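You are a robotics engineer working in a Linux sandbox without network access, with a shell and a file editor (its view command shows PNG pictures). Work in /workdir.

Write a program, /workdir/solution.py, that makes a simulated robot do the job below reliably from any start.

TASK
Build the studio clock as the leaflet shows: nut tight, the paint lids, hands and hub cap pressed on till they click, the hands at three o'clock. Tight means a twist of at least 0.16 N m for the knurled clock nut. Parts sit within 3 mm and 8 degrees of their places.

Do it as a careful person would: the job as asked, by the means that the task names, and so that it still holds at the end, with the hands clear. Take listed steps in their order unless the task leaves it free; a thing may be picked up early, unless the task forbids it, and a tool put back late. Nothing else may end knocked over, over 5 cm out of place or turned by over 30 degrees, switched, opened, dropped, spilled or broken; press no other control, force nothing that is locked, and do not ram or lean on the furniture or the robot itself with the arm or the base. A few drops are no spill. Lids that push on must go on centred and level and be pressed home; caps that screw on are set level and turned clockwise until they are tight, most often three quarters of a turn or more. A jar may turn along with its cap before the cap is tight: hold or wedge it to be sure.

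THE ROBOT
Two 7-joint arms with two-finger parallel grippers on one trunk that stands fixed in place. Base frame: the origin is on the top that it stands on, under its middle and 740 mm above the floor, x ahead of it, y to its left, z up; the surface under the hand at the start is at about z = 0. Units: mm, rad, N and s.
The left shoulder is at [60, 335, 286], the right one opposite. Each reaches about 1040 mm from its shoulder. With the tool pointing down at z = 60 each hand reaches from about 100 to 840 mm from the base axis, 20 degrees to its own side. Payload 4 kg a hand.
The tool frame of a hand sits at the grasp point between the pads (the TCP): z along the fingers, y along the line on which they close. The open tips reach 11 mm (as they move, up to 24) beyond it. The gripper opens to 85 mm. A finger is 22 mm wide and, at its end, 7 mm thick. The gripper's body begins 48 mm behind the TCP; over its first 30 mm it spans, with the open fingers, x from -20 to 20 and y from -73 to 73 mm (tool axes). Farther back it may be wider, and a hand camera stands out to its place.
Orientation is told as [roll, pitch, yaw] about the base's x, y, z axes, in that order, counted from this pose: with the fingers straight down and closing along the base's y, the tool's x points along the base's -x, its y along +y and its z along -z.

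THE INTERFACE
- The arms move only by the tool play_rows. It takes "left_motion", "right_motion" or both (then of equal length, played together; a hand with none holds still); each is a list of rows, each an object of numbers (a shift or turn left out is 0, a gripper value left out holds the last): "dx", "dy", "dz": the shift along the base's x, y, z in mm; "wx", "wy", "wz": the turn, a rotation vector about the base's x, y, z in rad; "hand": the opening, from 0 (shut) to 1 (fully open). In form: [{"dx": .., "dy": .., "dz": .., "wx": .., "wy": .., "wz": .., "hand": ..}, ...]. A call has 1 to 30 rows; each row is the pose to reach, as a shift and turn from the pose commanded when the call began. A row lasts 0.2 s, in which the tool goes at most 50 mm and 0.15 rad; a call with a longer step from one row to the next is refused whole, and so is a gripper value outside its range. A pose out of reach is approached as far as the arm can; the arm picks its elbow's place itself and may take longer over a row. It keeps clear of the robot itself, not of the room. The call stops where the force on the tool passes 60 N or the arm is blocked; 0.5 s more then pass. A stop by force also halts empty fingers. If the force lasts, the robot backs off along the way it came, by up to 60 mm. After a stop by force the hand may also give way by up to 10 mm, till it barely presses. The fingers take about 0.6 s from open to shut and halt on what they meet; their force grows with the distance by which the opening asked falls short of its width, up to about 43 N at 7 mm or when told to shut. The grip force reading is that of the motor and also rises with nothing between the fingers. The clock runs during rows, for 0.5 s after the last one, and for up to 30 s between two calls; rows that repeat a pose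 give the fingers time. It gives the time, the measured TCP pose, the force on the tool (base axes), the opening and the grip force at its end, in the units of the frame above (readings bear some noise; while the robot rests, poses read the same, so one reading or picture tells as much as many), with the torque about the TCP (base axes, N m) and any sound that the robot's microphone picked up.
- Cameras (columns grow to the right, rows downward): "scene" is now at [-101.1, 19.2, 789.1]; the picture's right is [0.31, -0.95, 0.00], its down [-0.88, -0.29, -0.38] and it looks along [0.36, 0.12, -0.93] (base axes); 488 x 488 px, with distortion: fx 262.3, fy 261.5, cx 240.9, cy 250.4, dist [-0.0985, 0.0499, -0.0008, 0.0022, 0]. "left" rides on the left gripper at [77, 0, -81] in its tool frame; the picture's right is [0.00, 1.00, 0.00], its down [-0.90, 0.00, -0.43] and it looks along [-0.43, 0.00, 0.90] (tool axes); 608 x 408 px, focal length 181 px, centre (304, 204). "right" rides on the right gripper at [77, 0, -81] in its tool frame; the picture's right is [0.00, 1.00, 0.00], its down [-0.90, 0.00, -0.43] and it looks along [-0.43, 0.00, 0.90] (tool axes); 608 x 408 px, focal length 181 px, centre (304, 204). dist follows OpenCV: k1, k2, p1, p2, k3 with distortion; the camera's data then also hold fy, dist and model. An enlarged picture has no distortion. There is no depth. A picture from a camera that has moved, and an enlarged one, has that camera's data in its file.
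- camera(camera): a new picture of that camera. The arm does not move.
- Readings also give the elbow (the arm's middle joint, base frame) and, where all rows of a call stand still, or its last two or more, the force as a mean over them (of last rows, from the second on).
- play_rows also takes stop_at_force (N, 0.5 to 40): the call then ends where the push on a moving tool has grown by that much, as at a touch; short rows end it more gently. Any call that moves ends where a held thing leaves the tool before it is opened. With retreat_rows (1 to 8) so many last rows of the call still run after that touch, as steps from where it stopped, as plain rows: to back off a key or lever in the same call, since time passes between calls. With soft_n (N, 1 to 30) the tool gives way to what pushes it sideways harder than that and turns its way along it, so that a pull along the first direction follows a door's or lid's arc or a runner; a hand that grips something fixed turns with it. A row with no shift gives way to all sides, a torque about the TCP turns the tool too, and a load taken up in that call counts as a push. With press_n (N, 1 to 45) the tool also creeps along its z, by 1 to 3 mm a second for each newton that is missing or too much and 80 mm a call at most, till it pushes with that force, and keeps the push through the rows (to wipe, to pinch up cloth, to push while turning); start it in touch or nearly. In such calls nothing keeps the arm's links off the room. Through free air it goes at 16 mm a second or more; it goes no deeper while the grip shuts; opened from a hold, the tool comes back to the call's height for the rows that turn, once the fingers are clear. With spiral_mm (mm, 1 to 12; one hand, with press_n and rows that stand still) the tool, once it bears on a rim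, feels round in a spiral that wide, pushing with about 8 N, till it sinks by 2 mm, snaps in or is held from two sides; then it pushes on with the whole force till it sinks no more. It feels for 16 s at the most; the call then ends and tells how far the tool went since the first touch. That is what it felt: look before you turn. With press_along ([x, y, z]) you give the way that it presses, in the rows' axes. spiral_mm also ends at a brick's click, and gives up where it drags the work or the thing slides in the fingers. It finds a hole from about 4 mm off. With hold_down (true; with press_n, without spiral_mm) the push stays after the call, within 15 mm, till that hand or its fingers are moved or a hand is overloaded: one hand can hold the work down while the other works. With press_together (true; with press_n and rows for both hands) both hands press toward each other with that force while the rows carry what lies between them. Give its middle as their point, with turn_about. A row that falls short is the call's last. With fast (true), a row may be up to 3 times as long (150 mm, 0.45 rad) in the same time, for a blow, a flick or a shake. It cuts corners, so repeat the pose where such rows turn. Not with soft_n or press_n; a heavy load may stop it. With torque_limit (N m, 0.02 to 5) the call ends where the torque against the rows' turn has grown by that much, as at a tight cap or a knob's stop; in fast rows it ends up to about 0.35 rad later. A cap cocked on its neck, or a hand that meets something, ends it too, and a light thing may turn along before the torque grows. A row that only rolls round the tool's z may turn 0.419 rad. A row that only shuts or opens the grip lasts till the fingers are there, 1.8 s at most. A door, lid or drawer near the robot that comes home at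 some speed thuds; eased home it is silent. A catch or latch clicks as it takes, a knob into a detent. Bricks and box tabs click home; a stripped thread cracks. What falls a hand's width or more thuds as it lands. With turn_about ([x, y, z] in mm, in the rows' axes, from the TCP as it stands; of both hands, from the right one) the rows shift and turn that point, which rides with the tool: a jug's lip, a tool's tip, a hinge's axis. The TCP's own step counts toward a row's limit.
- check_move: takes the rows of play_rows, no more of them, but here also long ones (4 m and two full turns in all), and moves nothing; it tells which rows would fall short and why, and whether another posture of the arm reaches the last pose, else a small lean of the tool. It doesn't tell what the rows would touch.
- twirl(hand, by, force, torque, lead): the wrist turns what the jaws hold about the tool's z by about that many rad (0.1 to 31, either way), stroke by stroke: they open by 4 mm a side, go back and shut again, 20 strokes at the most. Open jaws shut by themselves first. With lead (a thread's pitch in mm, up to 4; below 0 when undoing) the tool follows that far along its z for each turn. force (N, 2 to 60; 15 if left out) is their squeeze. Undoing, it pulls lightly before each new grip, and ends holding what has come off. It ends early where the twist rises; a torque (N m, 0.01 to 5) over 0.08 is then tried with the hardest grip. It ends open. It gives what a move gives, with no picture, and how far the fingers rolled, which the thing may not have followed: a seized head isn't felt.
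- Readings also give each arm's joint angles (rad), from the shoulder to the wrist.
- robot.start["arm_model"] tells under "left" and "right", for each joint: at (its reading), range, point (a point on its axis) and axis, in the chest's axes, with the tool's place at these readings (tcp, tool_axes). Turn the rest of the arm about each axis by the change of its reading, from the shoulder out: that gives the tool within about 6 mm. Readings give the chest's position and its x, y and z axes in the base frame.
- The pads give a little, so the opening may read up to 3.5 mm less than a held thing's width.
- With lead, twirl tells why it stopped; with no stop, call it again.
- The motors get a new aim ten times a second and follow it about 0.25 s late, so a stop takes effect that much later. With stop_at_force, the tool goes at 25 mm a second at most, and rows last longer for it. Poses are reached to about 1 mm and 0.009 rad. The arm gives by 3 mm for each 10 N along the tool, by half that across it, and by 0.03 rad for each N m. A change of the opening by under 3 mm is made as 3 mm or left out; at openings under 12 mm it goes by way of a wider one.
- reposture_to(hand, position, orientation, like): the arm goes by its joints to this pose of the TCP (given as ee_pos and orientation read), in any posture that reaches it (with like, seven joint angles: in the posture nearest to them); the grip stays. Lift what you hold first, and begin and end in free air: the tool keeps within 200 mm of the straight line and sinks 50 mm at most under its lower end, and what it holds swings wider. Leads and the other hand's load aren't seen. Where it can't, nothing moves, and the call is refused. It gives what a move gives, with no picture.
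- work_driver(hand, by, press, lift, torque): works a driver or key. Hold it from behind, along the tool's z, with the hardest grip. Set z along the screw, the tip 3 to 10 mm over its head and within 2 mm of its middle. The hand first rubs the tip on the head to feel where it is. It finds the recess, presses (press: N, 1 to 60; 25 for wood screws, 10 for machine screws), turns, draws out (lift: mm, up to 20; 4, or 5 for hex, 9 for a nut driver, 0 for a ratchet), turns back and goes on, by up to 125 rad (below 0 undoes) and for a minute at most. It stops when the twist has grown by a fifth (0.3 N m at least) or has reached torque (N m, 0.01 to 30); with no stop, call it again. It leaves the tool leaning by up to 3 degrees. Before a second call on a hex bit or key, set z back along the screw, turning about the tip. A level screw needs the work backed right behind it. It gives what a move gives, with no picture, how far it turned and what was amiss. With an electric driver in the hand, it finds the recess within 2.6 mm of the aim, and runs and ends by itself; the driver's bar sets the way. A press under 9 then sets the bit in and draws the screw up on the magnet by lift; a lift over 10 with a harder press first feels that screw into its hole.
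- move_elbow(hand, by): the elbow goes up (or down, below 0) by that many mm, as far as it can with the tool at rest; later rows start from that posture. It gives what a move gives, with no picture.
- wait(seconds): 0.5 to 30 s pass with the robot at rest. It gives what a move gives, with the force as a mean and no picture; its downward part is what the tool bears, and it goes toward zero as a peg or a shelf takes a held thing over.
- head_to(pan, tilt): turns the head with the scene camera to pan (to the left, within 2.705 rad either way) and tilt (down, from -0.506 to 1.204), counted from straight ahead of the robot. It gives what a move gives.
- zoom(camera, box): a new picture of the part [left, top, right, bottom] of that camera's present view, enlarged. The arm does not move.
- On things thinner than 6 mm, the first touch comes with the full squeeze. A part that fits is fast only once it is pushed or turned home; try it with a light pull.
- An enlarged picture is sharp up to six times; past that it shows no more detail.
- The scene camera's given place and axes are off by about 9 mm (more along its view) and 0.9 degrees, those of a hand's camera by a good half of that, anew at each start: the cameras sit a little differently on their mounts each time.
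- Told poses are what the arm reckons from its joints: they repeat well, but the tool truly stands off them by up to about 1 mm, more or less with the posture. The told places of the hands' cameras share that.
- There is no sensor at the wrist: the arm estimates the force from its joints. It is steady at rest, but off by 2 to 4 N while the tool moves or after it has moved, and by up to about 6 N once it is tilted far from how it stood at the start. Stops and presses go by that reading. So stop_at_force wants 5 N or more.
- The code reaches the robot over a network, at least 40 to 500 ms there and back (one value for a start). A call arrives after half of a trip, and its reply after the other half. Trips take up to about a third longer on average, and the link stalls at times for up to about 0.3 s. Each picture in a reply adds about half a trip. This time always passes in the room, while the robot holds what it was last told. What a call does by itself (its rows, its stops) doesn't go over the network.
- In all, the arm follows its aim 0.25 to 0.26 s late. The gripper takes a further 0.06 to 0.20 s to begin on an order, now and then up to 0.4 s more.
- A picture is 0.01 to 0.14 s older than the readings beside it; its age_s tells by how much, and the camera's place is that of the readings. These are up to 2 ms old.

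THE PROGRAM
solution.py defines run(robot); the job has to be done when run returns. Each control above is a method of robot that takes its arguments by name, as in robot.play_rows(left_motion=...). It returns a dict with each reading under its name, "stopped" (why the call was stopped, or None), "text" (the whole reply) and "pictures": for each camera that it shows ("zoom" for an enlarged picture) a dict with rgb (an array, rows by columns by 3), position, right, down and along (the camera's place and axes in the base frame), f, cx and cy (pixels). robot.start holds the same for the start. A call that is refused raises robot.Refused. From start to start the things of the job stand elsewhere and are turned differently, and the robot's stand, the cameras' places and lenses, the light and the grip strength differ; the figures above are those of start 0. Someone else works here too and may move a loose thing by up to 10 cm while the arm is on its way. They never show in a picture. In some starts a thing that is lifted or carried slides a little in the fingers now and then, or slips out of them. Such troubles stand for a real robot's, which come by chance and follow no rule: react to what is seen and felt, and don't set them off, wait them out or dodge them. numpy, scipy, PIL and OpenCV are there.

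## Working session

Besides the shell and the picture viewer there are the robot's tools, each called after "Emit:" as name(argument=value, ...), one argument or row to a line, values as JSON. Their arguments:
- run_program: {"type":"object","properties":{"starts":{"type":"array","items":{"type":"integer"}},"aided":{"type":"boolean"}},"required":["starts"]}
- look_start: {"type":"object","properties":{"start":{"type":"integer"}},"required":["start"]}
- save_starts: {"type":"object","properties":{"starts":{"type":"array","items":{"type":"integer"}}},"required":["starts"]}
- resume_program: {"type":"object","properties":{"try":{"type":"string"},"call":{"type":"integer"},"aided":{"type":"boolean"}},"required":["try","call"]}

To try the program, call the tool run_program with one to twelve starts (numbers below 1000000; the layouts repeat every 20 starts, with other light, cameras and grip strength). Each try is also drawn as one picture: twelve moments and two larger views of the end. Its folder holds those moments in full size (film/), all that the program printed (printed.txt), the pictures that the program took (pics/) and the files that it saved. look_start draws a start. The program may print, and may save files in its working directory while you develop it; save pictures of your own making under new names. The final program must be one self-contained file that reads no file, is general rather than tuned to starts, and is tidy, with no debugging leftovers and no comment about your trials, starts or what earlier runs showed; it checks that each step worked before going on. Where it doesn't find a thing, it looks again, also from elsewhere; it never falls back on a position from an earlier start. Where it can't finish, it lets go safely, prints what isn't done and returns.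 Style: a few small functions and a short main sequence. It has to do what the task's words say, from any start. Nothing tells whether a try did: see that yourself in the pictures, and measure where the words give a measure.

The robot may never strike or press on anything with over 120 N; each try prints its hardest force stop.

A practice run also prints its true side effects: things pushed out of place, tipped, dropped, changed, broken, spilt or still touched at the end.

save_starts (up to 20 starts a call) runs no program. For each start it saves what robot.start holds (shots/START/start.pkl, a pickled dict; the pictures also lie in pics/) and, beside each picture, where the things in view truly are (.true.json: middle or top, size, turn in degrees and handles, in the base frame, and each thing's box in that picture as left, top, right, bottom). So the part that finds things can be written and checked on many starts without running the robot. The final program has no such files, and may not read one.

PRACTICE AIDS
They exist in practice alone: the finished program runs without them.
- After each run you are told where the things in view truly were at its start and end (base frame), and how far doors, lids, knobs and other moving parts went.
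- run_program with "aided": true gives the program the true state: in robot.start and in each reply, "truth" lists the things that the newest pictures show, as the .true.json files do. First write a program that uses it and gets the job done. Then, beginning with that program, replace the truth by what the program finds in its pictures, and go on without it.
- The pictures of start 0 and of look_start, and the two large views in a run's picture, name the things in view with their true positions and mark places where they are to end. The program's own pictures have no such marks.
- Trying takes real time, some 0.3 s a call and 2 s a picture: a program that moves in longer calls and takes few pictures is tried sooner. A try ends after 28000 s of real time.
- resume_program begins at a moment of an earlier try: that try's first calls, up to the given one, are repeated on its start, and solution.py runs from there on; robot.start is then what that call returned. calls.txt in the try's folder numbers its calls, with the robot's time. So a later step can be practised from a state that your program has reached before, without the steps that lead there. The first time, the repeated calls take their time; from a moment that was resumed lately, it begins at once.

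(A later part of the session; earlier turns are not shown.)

```bash
cd /workdir && cat src/40_bench.py src/50_planning.py
```

```text
# ---------------------------------------------------------------- what the robot knows of the bench

class Bench:
    def __init__(self, robot):
        self.robot = robot
        self.arms = [Arm(robot, "left"), Arm(robot, "right")]
        self.arm = self.arms[0]     # the arm at work
        self.clock = None           # the clock's frame
        self.shaft = np.zeros(2)    # the shaft's place in that frame
        self.built = []             # the parts that are on the clock
        self.placed = None          # the part that was last let go at its seat
        self.wound = 0.0            # how far the nut has been turned down
        self.seen = {}              # the newest sighting of each loose part
        self.doubts = []            # (part, spot) pairs at which taking the part has failed
        self.rail = None            # the heading of the rail that the gasket and the washer lie on
        self.table = None

    def use(self, arm):
        """Clears the way for one arm."""
        for other in self.arms:
            if other is not arm:
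                other.park()
        self.arm = arm
        return arm

    def overlook(self, y):
        """Holds a hand's camera high above the table at this y."""
        arm = self.use(self.arms[0 if y > 100 else 1])
        arm.swing(arm.within(np.array([LANE, y]), 390, 620), 300, arm.sign * PI / 2)
        return arm

    def wide_views(self):
        yield from map(View, self.robot.start["pictures"].values())
        for y in (250, 650, -150):
            yield self.overlook(y).look()

    def find_back(self):
        for view in self.wide_views():
            for score, frame in spot(view, back.marks, 0, [0]):
                if score > 0.75:
                    self.clock = frame
                    return
        raise Trouble("the clock's back is nowhere to be seen")

    def calibrate(self, arm, part):
        """Finds how the hand's camera sits, from views of one thing with the wrist rolled in steps."""
        guess = self.clock if part is back else self.seen[part].frame
        self.use(arm).limber()
        for _ in range(4):
            middle, views, frames = arm.within(xy(guess), 250, 690), [], []
            for roll in np.linspace(0.6, 5.0, 5):
                stance = stance_at(middle, 75, arm.yaw(middle, roll))
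                arm.go(stance, angle=0.39, dwell=2) if views else arm.travel(stance, opening=85)
                views.append(arm.look(guess[:3, 3], part.shape.size / 2 + 45))
                frame = self.glimpse(views[-1], part, guess, [frame[2, 3] for frame in frames[-1:]] or (0, -9, 9, -18, 18))
                if frame is None:
                    break
                frames.append(frame)
            else:
                mount, guess, share = calibrate(views, part.shape, frames)
                if share > 0.55:
                    arm.mount, arm.calibrated = mount, True
                    self.clock = guess if part is back else self.clock
                    return
            found = [Sighting(score, frame, None) for score, frame in spot(arm.look(), part.marks, 0, [0])]
            guess = likeliest(found, guess).frame if found else guess
        raise Trouble(f"the {arm.side} camera could not be calibrated")

    @staticmethod
    def glimpse(view, part, guess, heights):
        """The pose of a thing near a guess, by a camera that is not yet calibrated."""
        for height in heights:
            found = likeliest(sightings(view, part, height), guess)
            if found and found.score > 0.4 and length(xy(found.frame) - xy(guess)) < 45:
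                frame, share = locate(view, part.shape, found.frame, 2, 0.02 * part.keyed, rise=6, tip=0.01)
                if share > 0.55:
                    return frame
        return None

    def survey(self):
        """Looks over the table from above and notes where each loose part lies."""
        loose = [part for part in STEPS if part not in self.built]
        views, found = [], []
        for y in xy(self.clock)[1] + np.array([260, -100, -460]):
            arm = self.overlook(y)
            wide = arm.look()
            tiles = [arm.look(np.array([x, y + side, 0]), 170) for x in (160, 470) for side in (-110, 110)]
            views += [wide, *tiles]
            for part in loose:
                for view in [wide] if part is palette else tiles:
                    found += [(part, seen) for seen in sightings(view, part, part.grounds[0])]
        self.seen = {}
        for part, seen in sorted(found, key=lambda pair: -self.belief(*pair)):
            free = all(length(xy(seen.frame) - xy(other.frame)) > 14 for other in self.seen.values())
            if part not in self.seen and seen.score > 0.2 and free:
                self.seen[part] = seen
        self.align_rings()
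        self.table = Table(views, [self.clock] + [self.seen[part].frame for part in [palette] if part in self.seen])

    def belief(self, part, seen):
        doubts = sum(what is part and length(xy(seen.frame) - spot) < 14 for what, spot in self.doubts)
        return seen.score - length(xy(seen.frame) - xy(self.clock)) / 3000 - 0.1 * doubts

    def align_rings(self):
        """Gives the gasket and the washer the heading of the rail that they lie on."""
        if gasket in self.seen and washer in self.seen:
            self.rail = np.arctan2(*(xy(self.seen[washer].frame) - xy(self.seen[gasket].frame))[::-1])
        for part in (gasket, washer):
            if part in self.seen and self.rail is not None:
                self.seen[part].frame = pose(*self.seen[part].frame[:3, 3], self.rail)

    def room(self, points, spared=()):
        """How far these points are from all that lies on the table."""
        taken = [(xy(seen.frame), min(part.shape.size, 40)) for part, seen in self.seen.items()]
        if palette in self.built:
            taken += [(xy(self.clock @ pose(x)), radius) for x, radius in ((0, 112), (-105, 85))]
        return self.table.room(points, taken, spared)

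    def sight_clock(self, arm, hiding=()):
        """Measures the clock's pose, and follows it if it was moved."""
        for _ in range(2):
            view = arm.look(self.clock[:3, 3] + (0, 0, 25), 85)
            view.blockers += hiding
            frame, share = locate(view, face([*self.built, self.placed]), self.clock, 5, 0.06, rise=1.5, tip=0.005)
            if share > 0.45:
                self.clock = pose(*frame[:3, 3], heading(frame))
                return
            self.seek_clock(arm.look())
        raise Trouble("the clock is not where it was")

    def seek_clock(self, view):
        """Looks for the clock anywhere in a wide picture; tells whether it was found."""
        for whole in [back] * (palette not in self.built) + [palette] * (gasket in self.built):
            shape, unseat = face([*self.built, whole]), np.linalg.inv(whole.seat)
            guesses = [frame @ unseat for _, frame in spot(view, whole.marks, whole.seat[2, 3], angles(whole.yaws))]
            fits = [locate(view, shape, guess, 16, PI if whole is back else 0.27, rise=1.5)
                    for guess in [self.clock, *guesses] if length(xy(guess) - xy(self.clock)) < 150]
            frame, share = max(fits, key=lambda fit: fit[1])
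            if share > 0.55:
                self.clock = frame if whole is back else right_way_round(view, frame @ whole.seat) @ unseat
                self.placed = palette if whole is palette and palette not in self.built else self.placed
                return True
        return False

    def find_clock(self):
        """Looks for the clock from high above."""
        if not any(self.seek_clock(self.overlook(xy(self.clock)[1] + side).look()) for side in (0, 200, -200)):
            raise Trouble("the clock is nowhere to be seen")

    def sight_shaft(self, arm):
        """Measures where the shaft stands, for the movement has play in its pocket."""
        middle = xy(self.clock)
        self.use(arm).limber()
        yaw = np.clip(arm.stance[3], *sorted(arm.yaw(middle, roll) for roll in (0.6, 5)))
        arm.travel(stance_at(arm.within(middle, 240, 705), 80, yaw), opening=45)
        self.sight_clock(arm)
        guess = self.clock @ pose(*self.shaft, 4)
        frame, share = locate(arm.look(guess[:3, 3] + (0, 0, 50), 15), Shape(SHAFT[1:]), guess, 2.5)
        if share > 0.4:
            self.shaft = xy(np.linalg.inv(self.clock) @ frame)

    def seat(self, part):
        """Where a part belongs."""
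        on_shaft = part is not movement and part not in lids
        return self.clock @ pose(*self.shaft * on_shaft * (0.5 if part is palette else 1)) @ part.seat


# ---------------------------------------------------------------- choosing grips

TILTS = (0.0, 0.1, -0.1, 0.2, -0.2, 0.32, -0.32, 0.45)


@dataclass
class Plan:
    cost: float
    arm: Arm
    pick: np.ndarray
    put: np.ndarray
    spare: np.ndarray = None    # where the part is set down if it is not taken to the clock


def awkwardness(bench, arm, stance):
    gap = bench.table.clearance(apply(tool(stance), BODY)).min()
    return arm.strain(stance) + max(0, 25 - gap) / 5


def pick_stance(arm, part, frame, grip, tilt):
    """The stance in which the tool's axis runs through the part's middle."""
    yaw = heading(frame) + grip
    tilt += np.arcsin(frame[:2, 2] @ direction(yaw))
    middle, (_, _, ground) = apply(frame @ pose(yaw=grip), [part.middle, (part.middle[0], 0, 0)])
    z = ground + part.tip if ground > 12 else max(ground + part.tip, ground + 0.4 * (part is not movement))
    spot = middle[:2] - direction(yaw) * np.tan(tilt) * (middle[2] - z - 11 * abs(np.sin(tilt)))
    return arm.stance_for(tool(stance_at(spot, z, yaw, tilt)))


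def footing(part, seen, stance):
    """The share of the ground under the open fingers that something else takes up."""
    reach = part.gape / 2 + np.array([3, 8, 13, 18])
    points = apply(pose(*stance[:2], seen.frame[2, 3] + 4, stance[3]), box((-13, -7, 0, 7, 13), np.r_[reach, -reach], [0]))
    clear = GROUND + " brown" if stance[2] > 8.5 else "table"
    return 1 - seen.view.has(clear, points).mean()


def overhang(grip):
    """The cost of holding the palette by two wells that are far from its heavy end."""
    return 0.6 * (grip - PI) ** 2


def crowding(bench, part, stance):
    """How far the opening fingers would come too near to the lids that are in place."""
    others = [bench.seat(other)[:3, 3] for other in lids if other in bench.built]
    local = np.abs(apply(np.linalg.inv(tool(stance)), np.reshape(others, (-1, 3))))[:, :2]
    return np.maximum(0, 15 - length(np.maximum(local - (13, part.gape / 2 + 15), 0))).sum() * (part in lids)


def best_put(bench, arm, part, hold, goal, free):
    """The least awkward stance that brings a held part to the goal, with its cost; free leaves its turn open."""
    stances = [arm.stance_for(goal @ pose(yaw=yaw) @ np.linalg.inv(hold)) for yaw in angles(24 if free else 1)]
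    costs = [awkwardness(bench, arm, stance) + crowding(bench, part, stance) / 2 for stance in stances]
    return min(costs), stances[np.argmin(costs)]


def plans(bench, part, seen, goal, free, fuss):
    """Ways for one arm to take a part to the goal, the best first; fuss is the cost of tilting the tool."""
    found = []
    for arm in bench.arms:
        for tilt in TILTS[:1] if part is palette else TILTS:
            picks = [pick_stance(arm, part, seen.frame, grip, tilt) for grip in part.grips]
            costs = [awkwardness(bench, arm, pick) + (overhang(grip) if part is palette else 8 * footing(part, seen, pick))
                     + 10 * abs(seen.frame[:2, 2] @ direction(pick[3] + PI / 2))
                     + (0.5 if arm.parked else 0.1 * abs(pick[3] - arm.stance[3])) for pick, grip in zip(picks, part.grips)]
            for index in np.argsort(costs)[:7 if part is palette else 2]:
                if costs[index] < 12:
                    hold = np.linalg.inv(tool(picks[index])) @ seen.frame
                    cost, put = best_put(bench, arm, part, hold, goal, free)
                    found.append(Plan(costs[index] + cost + fuss * abs(put[4]), arm, picks[index], put))
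    return sorted(found, key=lambda plan: plan.cost)


def stance_over(bench, part):
    """The arm, and its stance in the air, with which to work on a part that is at its seat."""
    def cost(arm, stance):
        return (awkwardness(bench, arm, stance) + crowding(bench, part, stance) / 2 + part.fuss * abs(stance[4])
                + (1 if arm is not bench.arm else 0.3 * abs(stance[3] - arm.stance[3])))

    seat = bench.seat(part)
    yaws = heading(seat) + np.array(part.grips) if part.keyed else bench.arm.stance[3] + angles(24)
    options = [(arm, arm.stance_for(tool(stance_at(xy(seat), CARRY - 8, yaw, tilt))))
               for arm in bench.arms for yaw in yaws for tilt in (TILTS[:1] if part is nut else TILTS)]
    return min(options, key=lambda option: cost(*option))


def spare_place(bench, part, near):
    """A bare place on the table that both arms reach with ease."""
    spots = box(np.arange(130, 460, 15), np.arange(-300, 301, 15), [0])
    costs = 5 * outside(bench.room(spots), part.shape.size + 35, np.inf) + length(spots[:, :2] - xy(near)) / 10
    for arm in bench.arms:
        costs += outside(length(spots[:, :2] - arm.shoulder), 270, 660)
    return pose(*spots[costs.argmin()])


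def choose(bench, part):
    """The best plan that an arm can carry out, by way of a spare place if that is easier."""
    seen, goal, fuss = bench.seen[part], bench.seat(part), part.fuss
    options = plans(bench, part, seen, goal, not part.keyed, fuss)
    if part not in (gasket, washer, palette) and (not options or options[0].cost > 2.5):
        spare = spare_place(bench, part, seen.frame)
        there = [Sighting(1, spare @ pose(yaw=yaw), seen.view) for yaw in angles(4 if part.keyed else 1)]
        onward = min((plan.cost for stop in there for plan in plans(bench, part, stop, goal, not part.keyed, fuss)), default=99)
        options += [replace(plan, cost=plan.cost + onward + 1, spare=spare) for plan in plans(bench, part, seen, spare, True, 1)]
    for plan in sorted(options, key=lambda plan: plan.cost)[:12]:
        arm = bench.use(plan.arm)
        arm.limber()
        if arm.reaches(*arm.route(arm.stance, plan.pick), plan.pick, *arm.route(plan.pick, plan.put), plan.put):
            return plan
    raise Trouble(f"no arm reaches the {part.name}")


def best_clock_pose(bench):
    """A pose for the back, near its present one, that leaves room for the palette and is well in reach."""
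    board = np.vstack([circle(113, 0, count=24), box((-110, -135, -160, -185), (-75, -45, -15, 15, 45, 70), [0])])
    shifts = np.vstack([[0, 0], 20 * direction(angles(8)), 40 * direction(angles(12))])
    frames = np.array([pose(*xy(bench.clock) + shift, 0, heading(bench.clock) + turn) for shift in shifts for turn in angles(36)])
    room = bench.room(np.array([apply(frame, board) for frame in frames]), [(xy(bench.clock), 122)])
    source = bench.seen[palette].frame
    lifter = min(bench.arms, key=lambda arm: length(xy(source) - arm.shoulder))

    def strains(frame):
        return np.array([lifter.strain(pick_stance(lifter, palette, frame, grip, 0)) for grip in palette.grips])

    def cost(frame):
        reach = min(outside(length(xy(frame) - arm.shoulder), 245, 690) for arm in bench.arms)
        changed = length(xy(frame) - xy(bench.clock)) / 40 + 0.3 * abs(wrap(heading(frame) - heading(bench.clock)))
        return reach / 8 + changed + min(lifting + strains(frame)) + 0.3 * abs(wrap(heading(frame) - heading(source)))

    lifting = strains(source) + overhang(np.array(palette.grips))
    cramped = np.maximum(0, 14 - room).sum(1) / 10
    return frames[min(np.flatnonzero(cramped < cramped.min() + 4), key=lambda index: cramped[index] + cost(frames[index]))]
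```

```bash
cd /workdir && cat src/60_handling.py src/70_fitting.py
```

```text
# ---------------------------------------------------------------- taking and bringing

def refind(bench, arm, part):
    """Looks for a part near where it was last seen."""
    last = bench.seen[part].frame
    for radius in (part.shape.size + 60, 400):
        view = arm.look(last[:3, 3], radius)
        found = likeliest(sightings(view, part, last[2, 3]), last)
        if found and found.score > 0.4 and length(xy(found.frame) - xy(last)) < 135:
            if not part.keyed:
                found.frame = pose(*found.frame[:3, 3], heading(last))
            bench.seen[part] = found
            return True
    return False


def measure(arm, part, seen):
    """The pose of a part under the hand, from the sighting from above and a close picture."""
    view = arm.look(apply(seen.frame, (0, 0, 6)), part.shape.size + 8)
    turn = 0.04 * part.keyed
    close, share = locate(view, part.shape, seen.frame, 6, turn, rise=4)
    if share < 0.4:
        raise Trouble(f"the {part.name} is not where it was")
    z = crossing([seen.view, view], [seen.frame, close])[2]
    ground = min(part.grounds, key=lambda ground: abs(ground - z))
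    return at_level(view, close, np.clip(z, ground - 1.3, ground + 1.3))


def look_down(bench, arm, plan):
    """Holds the camera nearly straight above the place of a grip."""
    yaws = plan.pick[3] + wrap(angles(12))
    stances = [stance_at(plan.pick[:2] + reach * direction(yaw), CARRY, yaw) for yaw in yaws for reach in (80, 50)]
    costs = [awkwardness(bench, arm, stance) + 0.4 * abs(stance[3] - plan.pick[3]) for stance in stances]
    arm.travel(stances[np.argmin(costs + np.tile([0, 0.5], len(yaws)))], opening=85)


def approach(bench, part):
    """Finds the part afresh from above with the arm that is to take it; gives that arm's plan."""
    plan = choose(bench, part)
    for _ in range(3):
        arm = plan.arm
        if not arm.calibrated:
            loose = [lid for lid in lids if lid in bench.seen]
            bench.calibrate(arm, min(loose, key=lambda lid: abs(length(xy(bench.seen[lid].frame) - arm.shoulder) - 470)))
        if part is palette:
            bench.sight_shaft(arm)
        look_down(bench, arm, plan)
        before = bench.seen[part].frame
        if not refind(bench, arm, part):
            bench.doubts.append((part, xy(bench.seen.pop(part).frame)))
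            raise Trouble(f"the {part.name} is not where it was")
        plan = choose(bench, part)
        if plan.arm is arm and length(xy(bench.seen[part].frame) - xy(before)) < 20:
            return plan
    raise Trouble(f"the {part.name} does not stay in its place")


def take(bench, part, plan):
    """Measures a part from close by and grips it."""
    arm = plan.arm
    arm.travel(raised(plan.pick, 45 if part is movement else 32), opening=part.gape + (0 if part is palette else 5))
    frame = bench.seen[part].frame = measure(arm, part, bench.seen[part])
    grip = min(part.grips, key=lambda grip: abs(wrap(heading(frame) + grip - plan.pick[3])))
    pick = pick_stance(arm, part, frame, grip, plan.pick[4])
    arm.go(at_height(pick, arm.stance[2]))
    if arm.lower(pick) > 1.5:
        raise Trouble(f"the fingers found no room beside the {part.name}")
    arm.grip(part.squeeze)
    if not holds(arm, part):
        raise Trouble(f"the {part.name} is not between the fingers")
    arm.load = np.linalg.inv(arm.now) @ frame
    arm.load[1, 3] = 0.0


def holds(arm, part):
    return abs(arm.opening - part.width) < 2.5


def check_hold(arm, part):
    """The pose of a held part in the tool's frame, as the camera shows it."""
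    expected, shape = arm.now @ arm.load, SQUEEZED_GASKET if part is gasket else part.shape
    view = arm.look(apply(expected, (0, 0, 6)), shape.size + 8)
    loose = {"rise": 3, "tip": 0.05} if part is palette else {}
    frame, share = locate(view, shape, expected, 3, 0.15 * part.keyed, **loose)
    slid, slid_share = locate_held(view, shape, expected, arm.now, 0.25 * (part in (movement, palette)))
    sunk, tipped = expected[2, 3] - slid[2, 3], lean(np.linalg.inv(expected) @ slid)
    if sunk > 1.7 and slid_share > share - 0.1 or tipped > 0.06 and slid_share > share + 0.1:
        frame, share = slid, slid_share
    if share < 0.3 or not holds(arm, part):
        raise Trouble(f"the {part.name} has slipped in the fingers")
    return np.linalg.inv(arm.now) @ frame


def hover(bench, arm, part):
    """Brings a held part above its seat; gives the stance that would seat it."""
    for _ in range(4):
        _, put = best_put(bench, arm, part, arm.load, bench.seat(part), not part.keyed)
        arm.travel(raised(put, 76 - part.seat[2, 3] - min(part.tip, 0)))
        arm.load = check_hold(arm, part)
        held = arm.now @ arm.load
        if part is not palette:
            bench.sight_clock(arm, [apply(held, points) for points in part.shape.solids or [part.shape.points]])
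        seat = bench.seat(part)
        shift = seat[:3, 3] - held[:3, 3]
        turn = wrap(heading(seat) - heading(held)) * part.keyed
        if length(shift[:2]) < 6 and abs(turn) < 0.2 and lean(held) < 0.04:
            return stance_of(pose(*seat[:3, 3], turn) @ pose(*-held[:3, 3]) @ arm.now, arm.stance[3])
    raise Trouble(f"the {part.name} does not stay over its seat")


def set_down(bench, arm, part, place, free=True):
    """Stands a held part on a bare place."""
    _, put = best_put(bench, arm, part, arm.load, place, free)
    arm.travel(raised(put, 15))
    arm.lower(put, 7)
    bench.seen[part].frame = arm.now @ arm.load
    let_go(arm, part)


def let_go(arm, part):
    arm.grip(part.gape)
    arm.load = None
    arm.go(at_height(arm.stance, CARRY))


def insert(arm, part, put, short, clear=lambda: True):
    """Lowers a held part to so far short of its seat; where it bears on a rim, it is lifted and tried a little aside.

    Gives the stance that seats it."""
    for offset in np.vstack([[0, 0], 0.9 * direction(angles(5) * 2), 1.7 * direction(angles(7) * 3)]):
        aim = stance_at(put[:2] + offset, *put[2:])
        arm.go(at_height(aim, arm.stance[2]), dwell=3)
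        if arm.lower(raised(aim, short)) < 1.8 and clear():
            return aim
        arm.go(at_height(aim, arm.height() + 5))
    raise Trouble(f"the {part.name} does not go in")


def sits(bench, arm, part):
    """Looks with the empty hand whether a part is in its place."""
    if part is palette:
        arm.go(stance_at(xy(bench.clock), CARRY, *arm.stance[3:]))
    bench.sight_clock(arm)
    seat = bench.seat(part)
    view = arm.look(apply(seat, (0, 0, 6)), part.shape.size + 8)
    frame, share = locate(view, part.shape, seat, 5, 0.3 * part.keyed)
    turn = abs(wrap(heading(frame) - heading(seat))) * part.keyed
    return share > 0.25 and length(xy(frame) - xy(seat)) < 1.6 and turn < 0.09


# ---------------------------------------------------------------- fitting the parts

def place_movement(arm, part, put):
    insert(arm, part, put, 0)


def place_gasket(arm, part, put):
    """The gasket is tight on the thread; it is started in the grip."""
    insert(arm, part, put, 25)
    arm.press(14, rows=5)
    arm.ease()


def place_palette(arm, part, put):
    """The palette hides the clock and tips in the fingers where it bears on something, so it is watched on the way down."""
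    def level():
        return lean(np.linalg.inv(arm.load) @ check_hold(arm, part)) < 0.016

    for short in (39, 17, 4):
        put = insert(arm, part, put, short, level)
    arm.lower(put, 6)


def place_washer(arm, part, put):
    """The finger tips reach below the washer, so it slides the last bit by itself."""
    insert(arm, part, put, 4.5)


def place_nut(arm, part, put):
    """Sets the nut on the thread and gives it a first turn."""
    insert(arm, part, put, 7)
    arm.press(6, rows=4)
    arm.roll_to(stroke_end(arm), torque_limit=0.35)


def place_snap(arm, part, put):
    """Lids, hands and cap are first pressed in the grip."""
    insert(arm, part, put, 2)
    for force in (17, 25):
        if not arm.clicked:
            arm.press(force)
    arm.ease()


def come_over(bench, part, opening):
    """Holds the empty hand above a part that is at its seat."""
    arm, stance = stance_over(bench, part)
    bench.use(arm).limber()
    arm.travel(stance, opening=part.gape)
    bench.sight_clock(arm)
    yaw, tilt = stance[3:]
    spot = xy(bench.seat(part)) - 8 * np.sign(tilt) * direction(yaw)
    arm.go(stance_at(spot, *stance[2:]), opening=opening, dwell=4)
    return arm


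def tamp(bench, part, top, opening, home):
    """Presses on a part's top with the finger tips, ever harder, till it is home."""
    arm = come_over(bench, part, opening)
    above = arm.stance
    arm.lower(at_height(above, top))
    for force in (22, 30, 37, 45, 45):
        arm.press(force, rows=10)
        if done := home(arm):
            break
    arm.ease()
    arm.go(above)
    arm.grip(40)
    if not done:
        raise Trouble(f"the {part.name} does not go home")


def push_gasket(bench, part):
    tamp(bench, part, 33, 14, lambda arm: arm.height() < 23.5)


def push_snap(bench, part):
    if not any(arm.clicked for arm in bench.arms):
        top = bench.seat(part)[2, 3] + (25 if part in lids else 14)
        tamp(bench, part, top, {hour_hand: 8, minute_hand: 6}.get(part, 0), lambda arm: arm.clicked)


def stroke_end(arm):
    """The yaw at which a clockwise stroke of the wrist ends."""
    return min(arm.yaw(arm.stance, roll) for roll in (0.45, 0.45 + 1.5 * PI))


def twist(arm):
    """The torque against a clockwise turn; the reading errs anew with each move, so it is a mean over small ones."""
    readings = []
    for _ in range(8):
        arm.roll_to(arm.stance[3] - 0.015, dwell=2)
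        readings.append(arm.twist)
    return np.mean(readings)


def tighten(bench, part):
    """Turns the nut down, stroke by stroke, slowly toward the end."""
    arm = come_over(bench, part, part.gape)
    middle, end = arm.stance[:2], stroke_end(arm)
    for _ in range(12):
        arm.roll_to(end + 1.5 * PI)
        if arm.lower(stance_at(middle, 34, arm.stance[3])) > 2:
            raise Trouble("the fingers found no room beside the nut")
        arm.grip(0)
        if not holds(arm, part):
            raise Trouble("the nut is not between the fingers")
        while arm.stance[3] > end + 0.1:
            before = arm.stance[3]
            if bench.wound < 23:
                suspect = arm.roll_to(end, torque_limit=0.35)
            else:
                suspect = arm.roll_to(before - 0.22) or arm.twist > 0.17
            if suspect and twist(arm) > 0.24:
                let_go(arm, part)
                bench.seek_clock(arm.look())
                return
            bench.wound += before - arm.stance[3]
        arm.grip(part.gape)
    raise Trouble("the nut does not tighten")


def face_clock(bench):
    """Turns the back by its movement so that the palette will have room."""
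    goal = best_clock_pose(bench)
    for _ in range(4):
        turn = wrap(heading(goal) - heading(bench.clock))
        if abs(turn) < 0.1 and length(xy(goal) - xy(bench.clock)) < 8:
            return
        step = pose(*xy(goal), 0, heading(bench.clock) + np.clip(turn, -1.7, 1.7)) @ movement.seat
        options = []
        for arm in bench.arms:
            for grip, tilt in itertools.product(movement.grips, TILTS):
                pick = pick_stance(arm, movement, bench.seat(movement), grip, tilt)
                put = stance_of(step @ np.linalg.inv(bench.seat(movement)) @ tool(pick), pick[3])
                options.append(Plan(arm.strain(pick) + arm.strain(put) + 5 * abs(tilt) + arm.parked / 2, arm, pick, put))
        plan = min(options, key=lambda plan: plan.cost)
        arm, before = bench.use(plan.arm), bench.clock
        arm.limber()
        arm.travel(at_height(plan.pick, 70), opening=movement.gape)
        bench.sight_clock(arm)
        if length(xy(bench.clock) - xy(before)) > 10:
            goal = best_clock_pose(bench)
            continue
        pick = stance_of(bench.clock @ np.linalg.inv(before) @ tool(plan.pick), plan.pick[3])
        arm.go(at_height(pick, 70))
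        if arm.lower(raised(pick, 1)) < 2:
            arm.grip(0)
            held = np.linalg.inv(arm.now) @ bench.clock
            arm.move(at_height(plan.put, arm.stance[2]), step=10, dwell=2)
            bench.clock = pose(*xy(arm.now @ held), 0, heading(arm.now @ held))
        let_go(arm, movement)
        bench.sight_clock(arm)


PLACE = {movement: place_movement, gasket: place_gasket, palette: place_palette, washer: place_washer, nut: place_nut}
SECURE = {gasket: push_gasket, nut: tighten} | dict.fromkeys([*lids, hour_hand, minute_hand, cap], push_snap)


# ---------------------------------------------------------------- the job

def bring(bench, part):
    """Takes a part to its seat, or to a spare place from which it is easier to fit."""
    if part is palette:
        face_clock(bench)
    plan = approach(bench, part)
    arm = plan.arm
    take(bench, part, plan)
    if plan.spare is not None:
        set_down(bench, arm, part, plan.spare)
        return
    PLACE.get(part, place_snap)(arm, part, hover(bench, arm, part))
    del bench.seen[part]
    bench.placed = part
    let_go(arm, part)


def look_for(bench, part):
    """Finds a part that was lost from sight, at its seat or on the table."""
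    bench.find_clock()
    arm, stance = stance_over(bench, part)
    bench.use(arm).limber()
    arm.travel(at_height(stance, CARRY), opening=85)
    if sits(bench, arm, part):
        bench.placed = part
        return
    bench.survey()
    if part not in bench.seen:
        raise Trouble(f"the {part.name} is nowhere to be seen")


def attempt(bench, part):
    if part not in bench.seen:
        look_for(bench, part)
    for _ in range(4):
        if bench.placed is not part:
            bring(bench, part)
    if bench.placed is part and part in SECURE:
        SECURE[part](bench, part)
    if bench.placed is not part or not sits(bench, bench.arm, part):
        raise Trouble(f"the {part.name} does not sit in its place")
    bench.built.append(part)


def recover(bench, part):
    """Empties the hand safely after a try that failed."""
    arm, bench.placed = bench.arm, None
    if arm.load is not None and holds(arm, part):
        set_down(bench, arm, part, bench.seen[part].frame, not part.keyed and part not in (gasket, washer))
        bench.find_clock()
        return
    if arm.load is not None:
        bench.seen.pop(part, None)
    if arm.stance[2] < 70:
        arm.grip(max(arm.opening, part.gape))
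    arm.load = None
    arm.move(at_height(arm.stance, max(arm.stance[2], CARRY)))


def mount(bench, part, tries=6):
    """Fits one part; after a mishap it looks where the part has got to and tries again."""
    for arm in bench.arms:
        arm.clicked = False
    for count in range(tries):
        try:
            if count:
                recover(bench, part)
            attempt(bench, part)
            break
        except (Trouble, bench.robot.Refused):
            if count == tries - 1:
                raise
    if part in (movement, palette, lids[-1]):
        bench.sight_shaft(bench.arm)


def prepare(bench):
    """Finds the back, calibrates the hands' cameras on it and looks the table over."""
    for arm in bench.arms:
        arm.go(at_height(arm.stance, 310))
    bench.find_back()
    for arm in bench.arms:
        if length(xy(bench.clock) - arm.shoulder) < 790:
            bench.calibrate(arm, back)
    bench.survey()


def withdraw(bench):
    """Opens the hands and takes them clear of the work."""
    for arm in sorted(bench.arms, key=lambda arm: arm is not bench.arm):
        with suppress(Trouble, bench.robot.Refused):
            if arm.load is not None:
                arm.lower(at_height(arm.stance, 0))
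                arm.grip(min(arm.opening + 9, 85))
            arm.park()


def run(robot):
    bench = Bench(robot)
    try:
        prepare(bench)
        for part in STEPS:
            mount(bench, part)
    except (Trouble, robot.Refused) as trouble:
        print(f"Stopped: {trouble}. Not fitted:", ", ".join(part.name for part in STEPS if part not in bench.built))
    withdraw(bench)
```

```bash
cd /workdir && cat dev/trace.py; cat rs.sh lg.sh tr.sh build.sh tmp/ed.py
```

```text
# ======== development tracing (not part of the final program)
import PIL.Image, functools, time, pickle, traceback
np.set_printoptions(precision=2, suppress=True, linewidth=200)
_log = open('log.txt', 'w'); _n = [0]; _depth = [0]; _calls = [0]; _B = [None]
def fmt(a): return np.array2string(np.asarray(a, float), precision=2, suppress_small=True, separator=' ').replace('  ', ' ').replace('  ', ' ')
def pf(T): return 'None' if T is None else fmt(np.r_[T[:3, 3], np.degrees(heading(T)), np.degrees(lean(T))])
def LOG(*a): print(' ' * _depth[0], *a, file=_log, flush=True)
def shot(view, shape, frame, tag):
    im = np.clip(view.rgb, 0, 255).astype(np.uint8).copy()
    pts, n, pix, found = edges(view, shape, frame, 2.5); p = view.project(apply(frame, pts))
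    for q, e, f in zip(p, pix, found):
        cv2.circle(im, (int(q[0] * 16), int(q[1] * 16)), 20, (0, 255, 255) if f and length(q - e) < 1.3 else (255, 0, 0), -1, cv2.LINE_AA, 4)
    _n[0] += 1; cv2.putText(im, tag, (4, 400), 0, .7, (255, 255, 0), 2); PIL.Image.fromarray(im).save(f'v{_n[0]:03d}.jpg', quality=85); return _n[0]
_locate = locate
def locate(view, shape, guess, *a, **k):
    import sys
    who = sys._getframe(1).f_code.co_name; f, s = _locate(view, shape, guess, *a, **k)
    if who != 'sightings': LOG(f'loc {who} v{shot(view, shape, f, who)} s{s:.2f}', pf(f), 'd', fmt(f[:3, 3] - guess[:3, 3]), f'{np.degrees(wrap(heading(f) - heading(guess))):.1f}')
    return f, s
def _wrap(name, show=None, owner=None):
    f = getattr(owner, name) if owner else globals()[name]
    @functools.wraps(f)
    def g(*a, **k):
        tag = ' '.join(x.name if isinstance(x, Part) else x.side if isinstance(x, Arm) else '' for x in a).strip()
        if not show: LOG(f'{name} {tag} #{_calls[0]} t{max(A.reply["time_s"] for A in _B[0].arms):.0f}')
        _depth[0] += 1
        try: r = f(*a, **k)
        except Trouble as e:
            if not getattr(e, 'told', 0): e.told = 1; LOG('!! TROUBLE', e); print(f'#{_calls[0]}', str(e).replace('the ', '').replace('was stopped: stopped in', '')[:60])
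            raise
        finally: _depth[0] -= 1
        if show:
            t = show(a, r)
            if t: LOG(name, t)
        return r
    setattr(owner, name, g) if owner else globals().__setitem__(name, g)
def _snd(A): return ' | '.join(l[:200].replace('the force on the tool changed by as much as was asked', 'touch').split('; the commanded')[0] for l in A.reply['text'].split('\n') if not l.startswith(('time_s', 'left_', 'right_', 'chest', 'head', 'truth')) and 'joints allow' not in l)
def _st(A): return f"{fmt(stance_of(A.now, A.stance[3]))} F{fmt(A.reply[A.side + '_contact_force'])} o{A.opening} {_snd(A)}"
for n in 'mount bring look_for recover take hover set_down face_clock insert tamp tighten'.split(): _wrap(n)
for n in 'survey calibrate sight_shaft find_clock'.split(): _wrap(n, owner=Bench)
_wrap('choose', lambda a, r: f'{r.cost:.1f} {r.arm.side} {fmt(r.pick)} {fmt(r.put)} spare {pf(r.spare)}')
_wrap('refind', lambda a, r: f'{r} {a[0].seen[a[2]].score:.2f} {pf(a[0].seen[a[2]].frame)}')
_wrap('crossing', lambda a, r: fmt(r)); _wrap('best_clock_pose', lambda a, r: pf(a[0].clock) + ' -> ' + pf(r)); _wrap('twist', lambda a, r: f'{r:.2f} wound {_B[0].wound:.1f}')
_wrap('calibrate', lambda a, r: f'{fmt(r[0][:3, 3])} {pf(r[1])} {r[2]:.2f}')
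_wrap('lower', lambda a, r: f'{r:.1f} ' + _st(a[0]), Arm); _wrap('press', lambda a, r: f'{a[1]} {r} ' + _st(a[0]), Arm)
_wrap('grip', lambda a, r: f'{a[1]:.0f} -> {_st(a[0])}', Arm)
_wrap('move', lambda a, r: f'{r[:14] if r else r} {_st(a[0])} q{fmt(a[0].joints)}' if (r and 'as was asked' not in r) or 'heard' in _snd(a[0]) else '', Arm)
_wrap('reaches', lambda a, r: '' if r else 'NO ' + _last[0]['text'][:300], Arm); _wrap('swing', lambda a, r: f'{a[0].side} {fmt(a[1])}', Arm)
_wrap('survey', lambda a, r: ' '.join(f'{p.name.split()[0]} {s.score:.2f}{fmt(xy(s.frame).round())}' for p, s in a[0].seen.items()) + f' wall {a[0].table.wall}', Bench)
_wrap('sight_shaft', lambda a, r: fmt(a[0].shaft), Bench)
_wrap('seek_clock', lambda a, r: f'{r} {pf(a[0].clock)}', Bench)
_last = [None]; _Bench = Bench.__init__
def _init(self, robot): _Bench(self, robot); _B[0] = self
Bench.__init__ = _init
class _Robot:
    def __init__(self, robot): self.r = robot; self.n = 0; self.start = robot.start; self.Refused = robot.Refused
    def __getattr__(self, name):
        def g(**k):
            _calls[0] += 1; _last[0] = getattr(self.r, name)(**k); return _last[0]
        return g
def _dump(B):
    def vw(v): return dict(png=cv2.imencode('.png', v.rgb.astype(np.uint8))[1], d={k: x for k, x in v.__dict__.items() if k in ('focal', 'middle', 'told', 'camera', 'blockers')})
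    views = {id(s.view): vw(s.view) for s in B.seen.values() if s.view is not None}
    D = dict(arms=[{k: x for k, x in A.__dict__.items() if k not in ('robot', 'reply')} for A in B.arms], views=views,
             seen={p.name: (s.score, s.frame, id(s.view)) for p, s in B.seen.items()}, built=[p.name for p in B.built], table=B.table.__dict__,
             rest={k: x for k, x in B.__dict__.items() if k not in ('robot', 'arms', 'seen', 'built', 'table', 'doubts', 'arm', 'placed')}, calls=_calls[0], arm=B.arms.index(B.arm))
    pickle.dump(D, open(f'state{_calls[0]}.pkl', 'wb'))
def _load(B, path):
    D = pickle.load(open(path, 'rb')); P = {p.name: p for p in STEPS}; V = {}
    for k, v in D['views'].items():
        V[k] = View.__new__(View); V[k].__dict__.update(v['d'], blurs={}, rgb=cv2.imdecode(v['png'], 1).astype(np.float32))
    for A, d in zip(B.arms, D['arms']): A.__dict__.update(d)
    B.__dict__.update(D['rest']); B.seen = {P[n]: Sighting(s, f, V.get(v)) for n, (s, f, v) in D['seen'].items()}; B.built = [P[n] for n in D['built']]
    B.table = Table.__new__(Table); B.table.__dict__.update(D['table']); _calls[0] = D['calls']; B.arm = B.arms[D.get('arm', 0)]
_mount = mount
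def mount(B, part):
    if part not in B.built: _dump(B); return _mount(B, part)
_locate_held = locate_held
def locate_held(view, shape, guess, hand, *a):
    f, s = _locate_held(view, shape, guess, hand, *a); R = hand[:3, :3].T
    pickle.dump(dict(png=cv2.imencode('.png', view.rgb.astype(np.uint8))[1], d={k: x for k, x in view.__dict__.items() if k in ('focal', 'middle', 'told', 'camera', 'blockers')},
                     guess=guess, hand=hand, part=STEPS[len(_B[0].built)].name), open(f'hold{_calls[0]}.pkl', 'wb'))
    LOG(f'held v{shot(view, shape, f, "held")} s{s:.2f}', fmt(R @ (f[:3, 3] - guess[:3, 3])), fmt(R @ Rotation.from_matrix(f[:3, :3] @ guess[:3, :3].T).as_rotvec())); return f, s
_wrap('sits', lambda a, r: str(r)); _wrap('stance_over', lambda a, r: f'{r[0].side} {fmt(r[1])}')
_prepare = prepare
def prepare(B): _load(B, RESUME) if 'RESUME' in globals() else _prepare(B)
_run = run
def run(robot):
    t = time.process_time()
    try: _run(_Robot(robot))
    except Exception as e: LOG(traceback.format_exc()); print('CRASH', ''.join(traceback.format_exception(e)[-1 if isinstance(e, Trouble) else -3:])[-400:])
    print('built', len(_B[0].built), f'cpu {time.process_time() - t:.0f}')
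#!/bin/bash
# rs.sh RUN CALL : builds solution.py to resume from runs/RUN/stateCALL.pkl
cd /workdir; echo "RESUME = '/workdir/runs/$1/state$2.pkl'" > tmp/resume.py; shift; shift; ./build.sh dev/trace.py tmp/resume.py "$@"
#!/bin/bash
# lg.sh RUN [from pattern] [max lines]: the log of a run from the first match on
cd /workdir; sed -n "/${2:-mount}/,\$p" runs/$1/log.txt | grep -v "^ *\(File\|try\|~\|raise\|swing\|Trace\)" | sed 's/; the commanded pose is now the measured one//; s/\. /  /g; s/  */ /g' | cut -c1-${4:-190} | head -${3:-200}
#!/bin/bash
# tr.sh RUN [before] [after] [width]: the log around each trouble
cd /workdir; grep -v "^ *\(File\|try\|~\|raise\|swing\|Trace\)" runs/$1/log.txt | grep -v "loc seek_clock.* s0.[012]" | sed 's/\. /  /g; s/  */ /g' | grep -B${2:-6} -A${3:-3} "TROUBLE" | cut -c1-${4:-170}
#!/bin/bash
# build.sh [extra dev files]: concatenates the sources into solution.py
cd /workdir; cat src/*.py "$@" > solution.py
def sub(p,a,b,n=1):
    p=p if '/' in p else __import__('glob').glob(f'/workdir/src/{p}*')[0]
    s=open(p).read(); assert s.count(a)>=1,(p,a); open(p,'w').write(s.replace(a,b) if n==0 else s.replace(a,b,n))

def between(p,a,b,new):
    p=p if '/' in p else __import__('glob').glob(f'/workdir/src/{p}*')[0]; s=open(p).read(); i=s.index(a); j=s.index(b,i) if b else len(s)
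    open(p,'w').write(s[:i]+new+s[j:])
```

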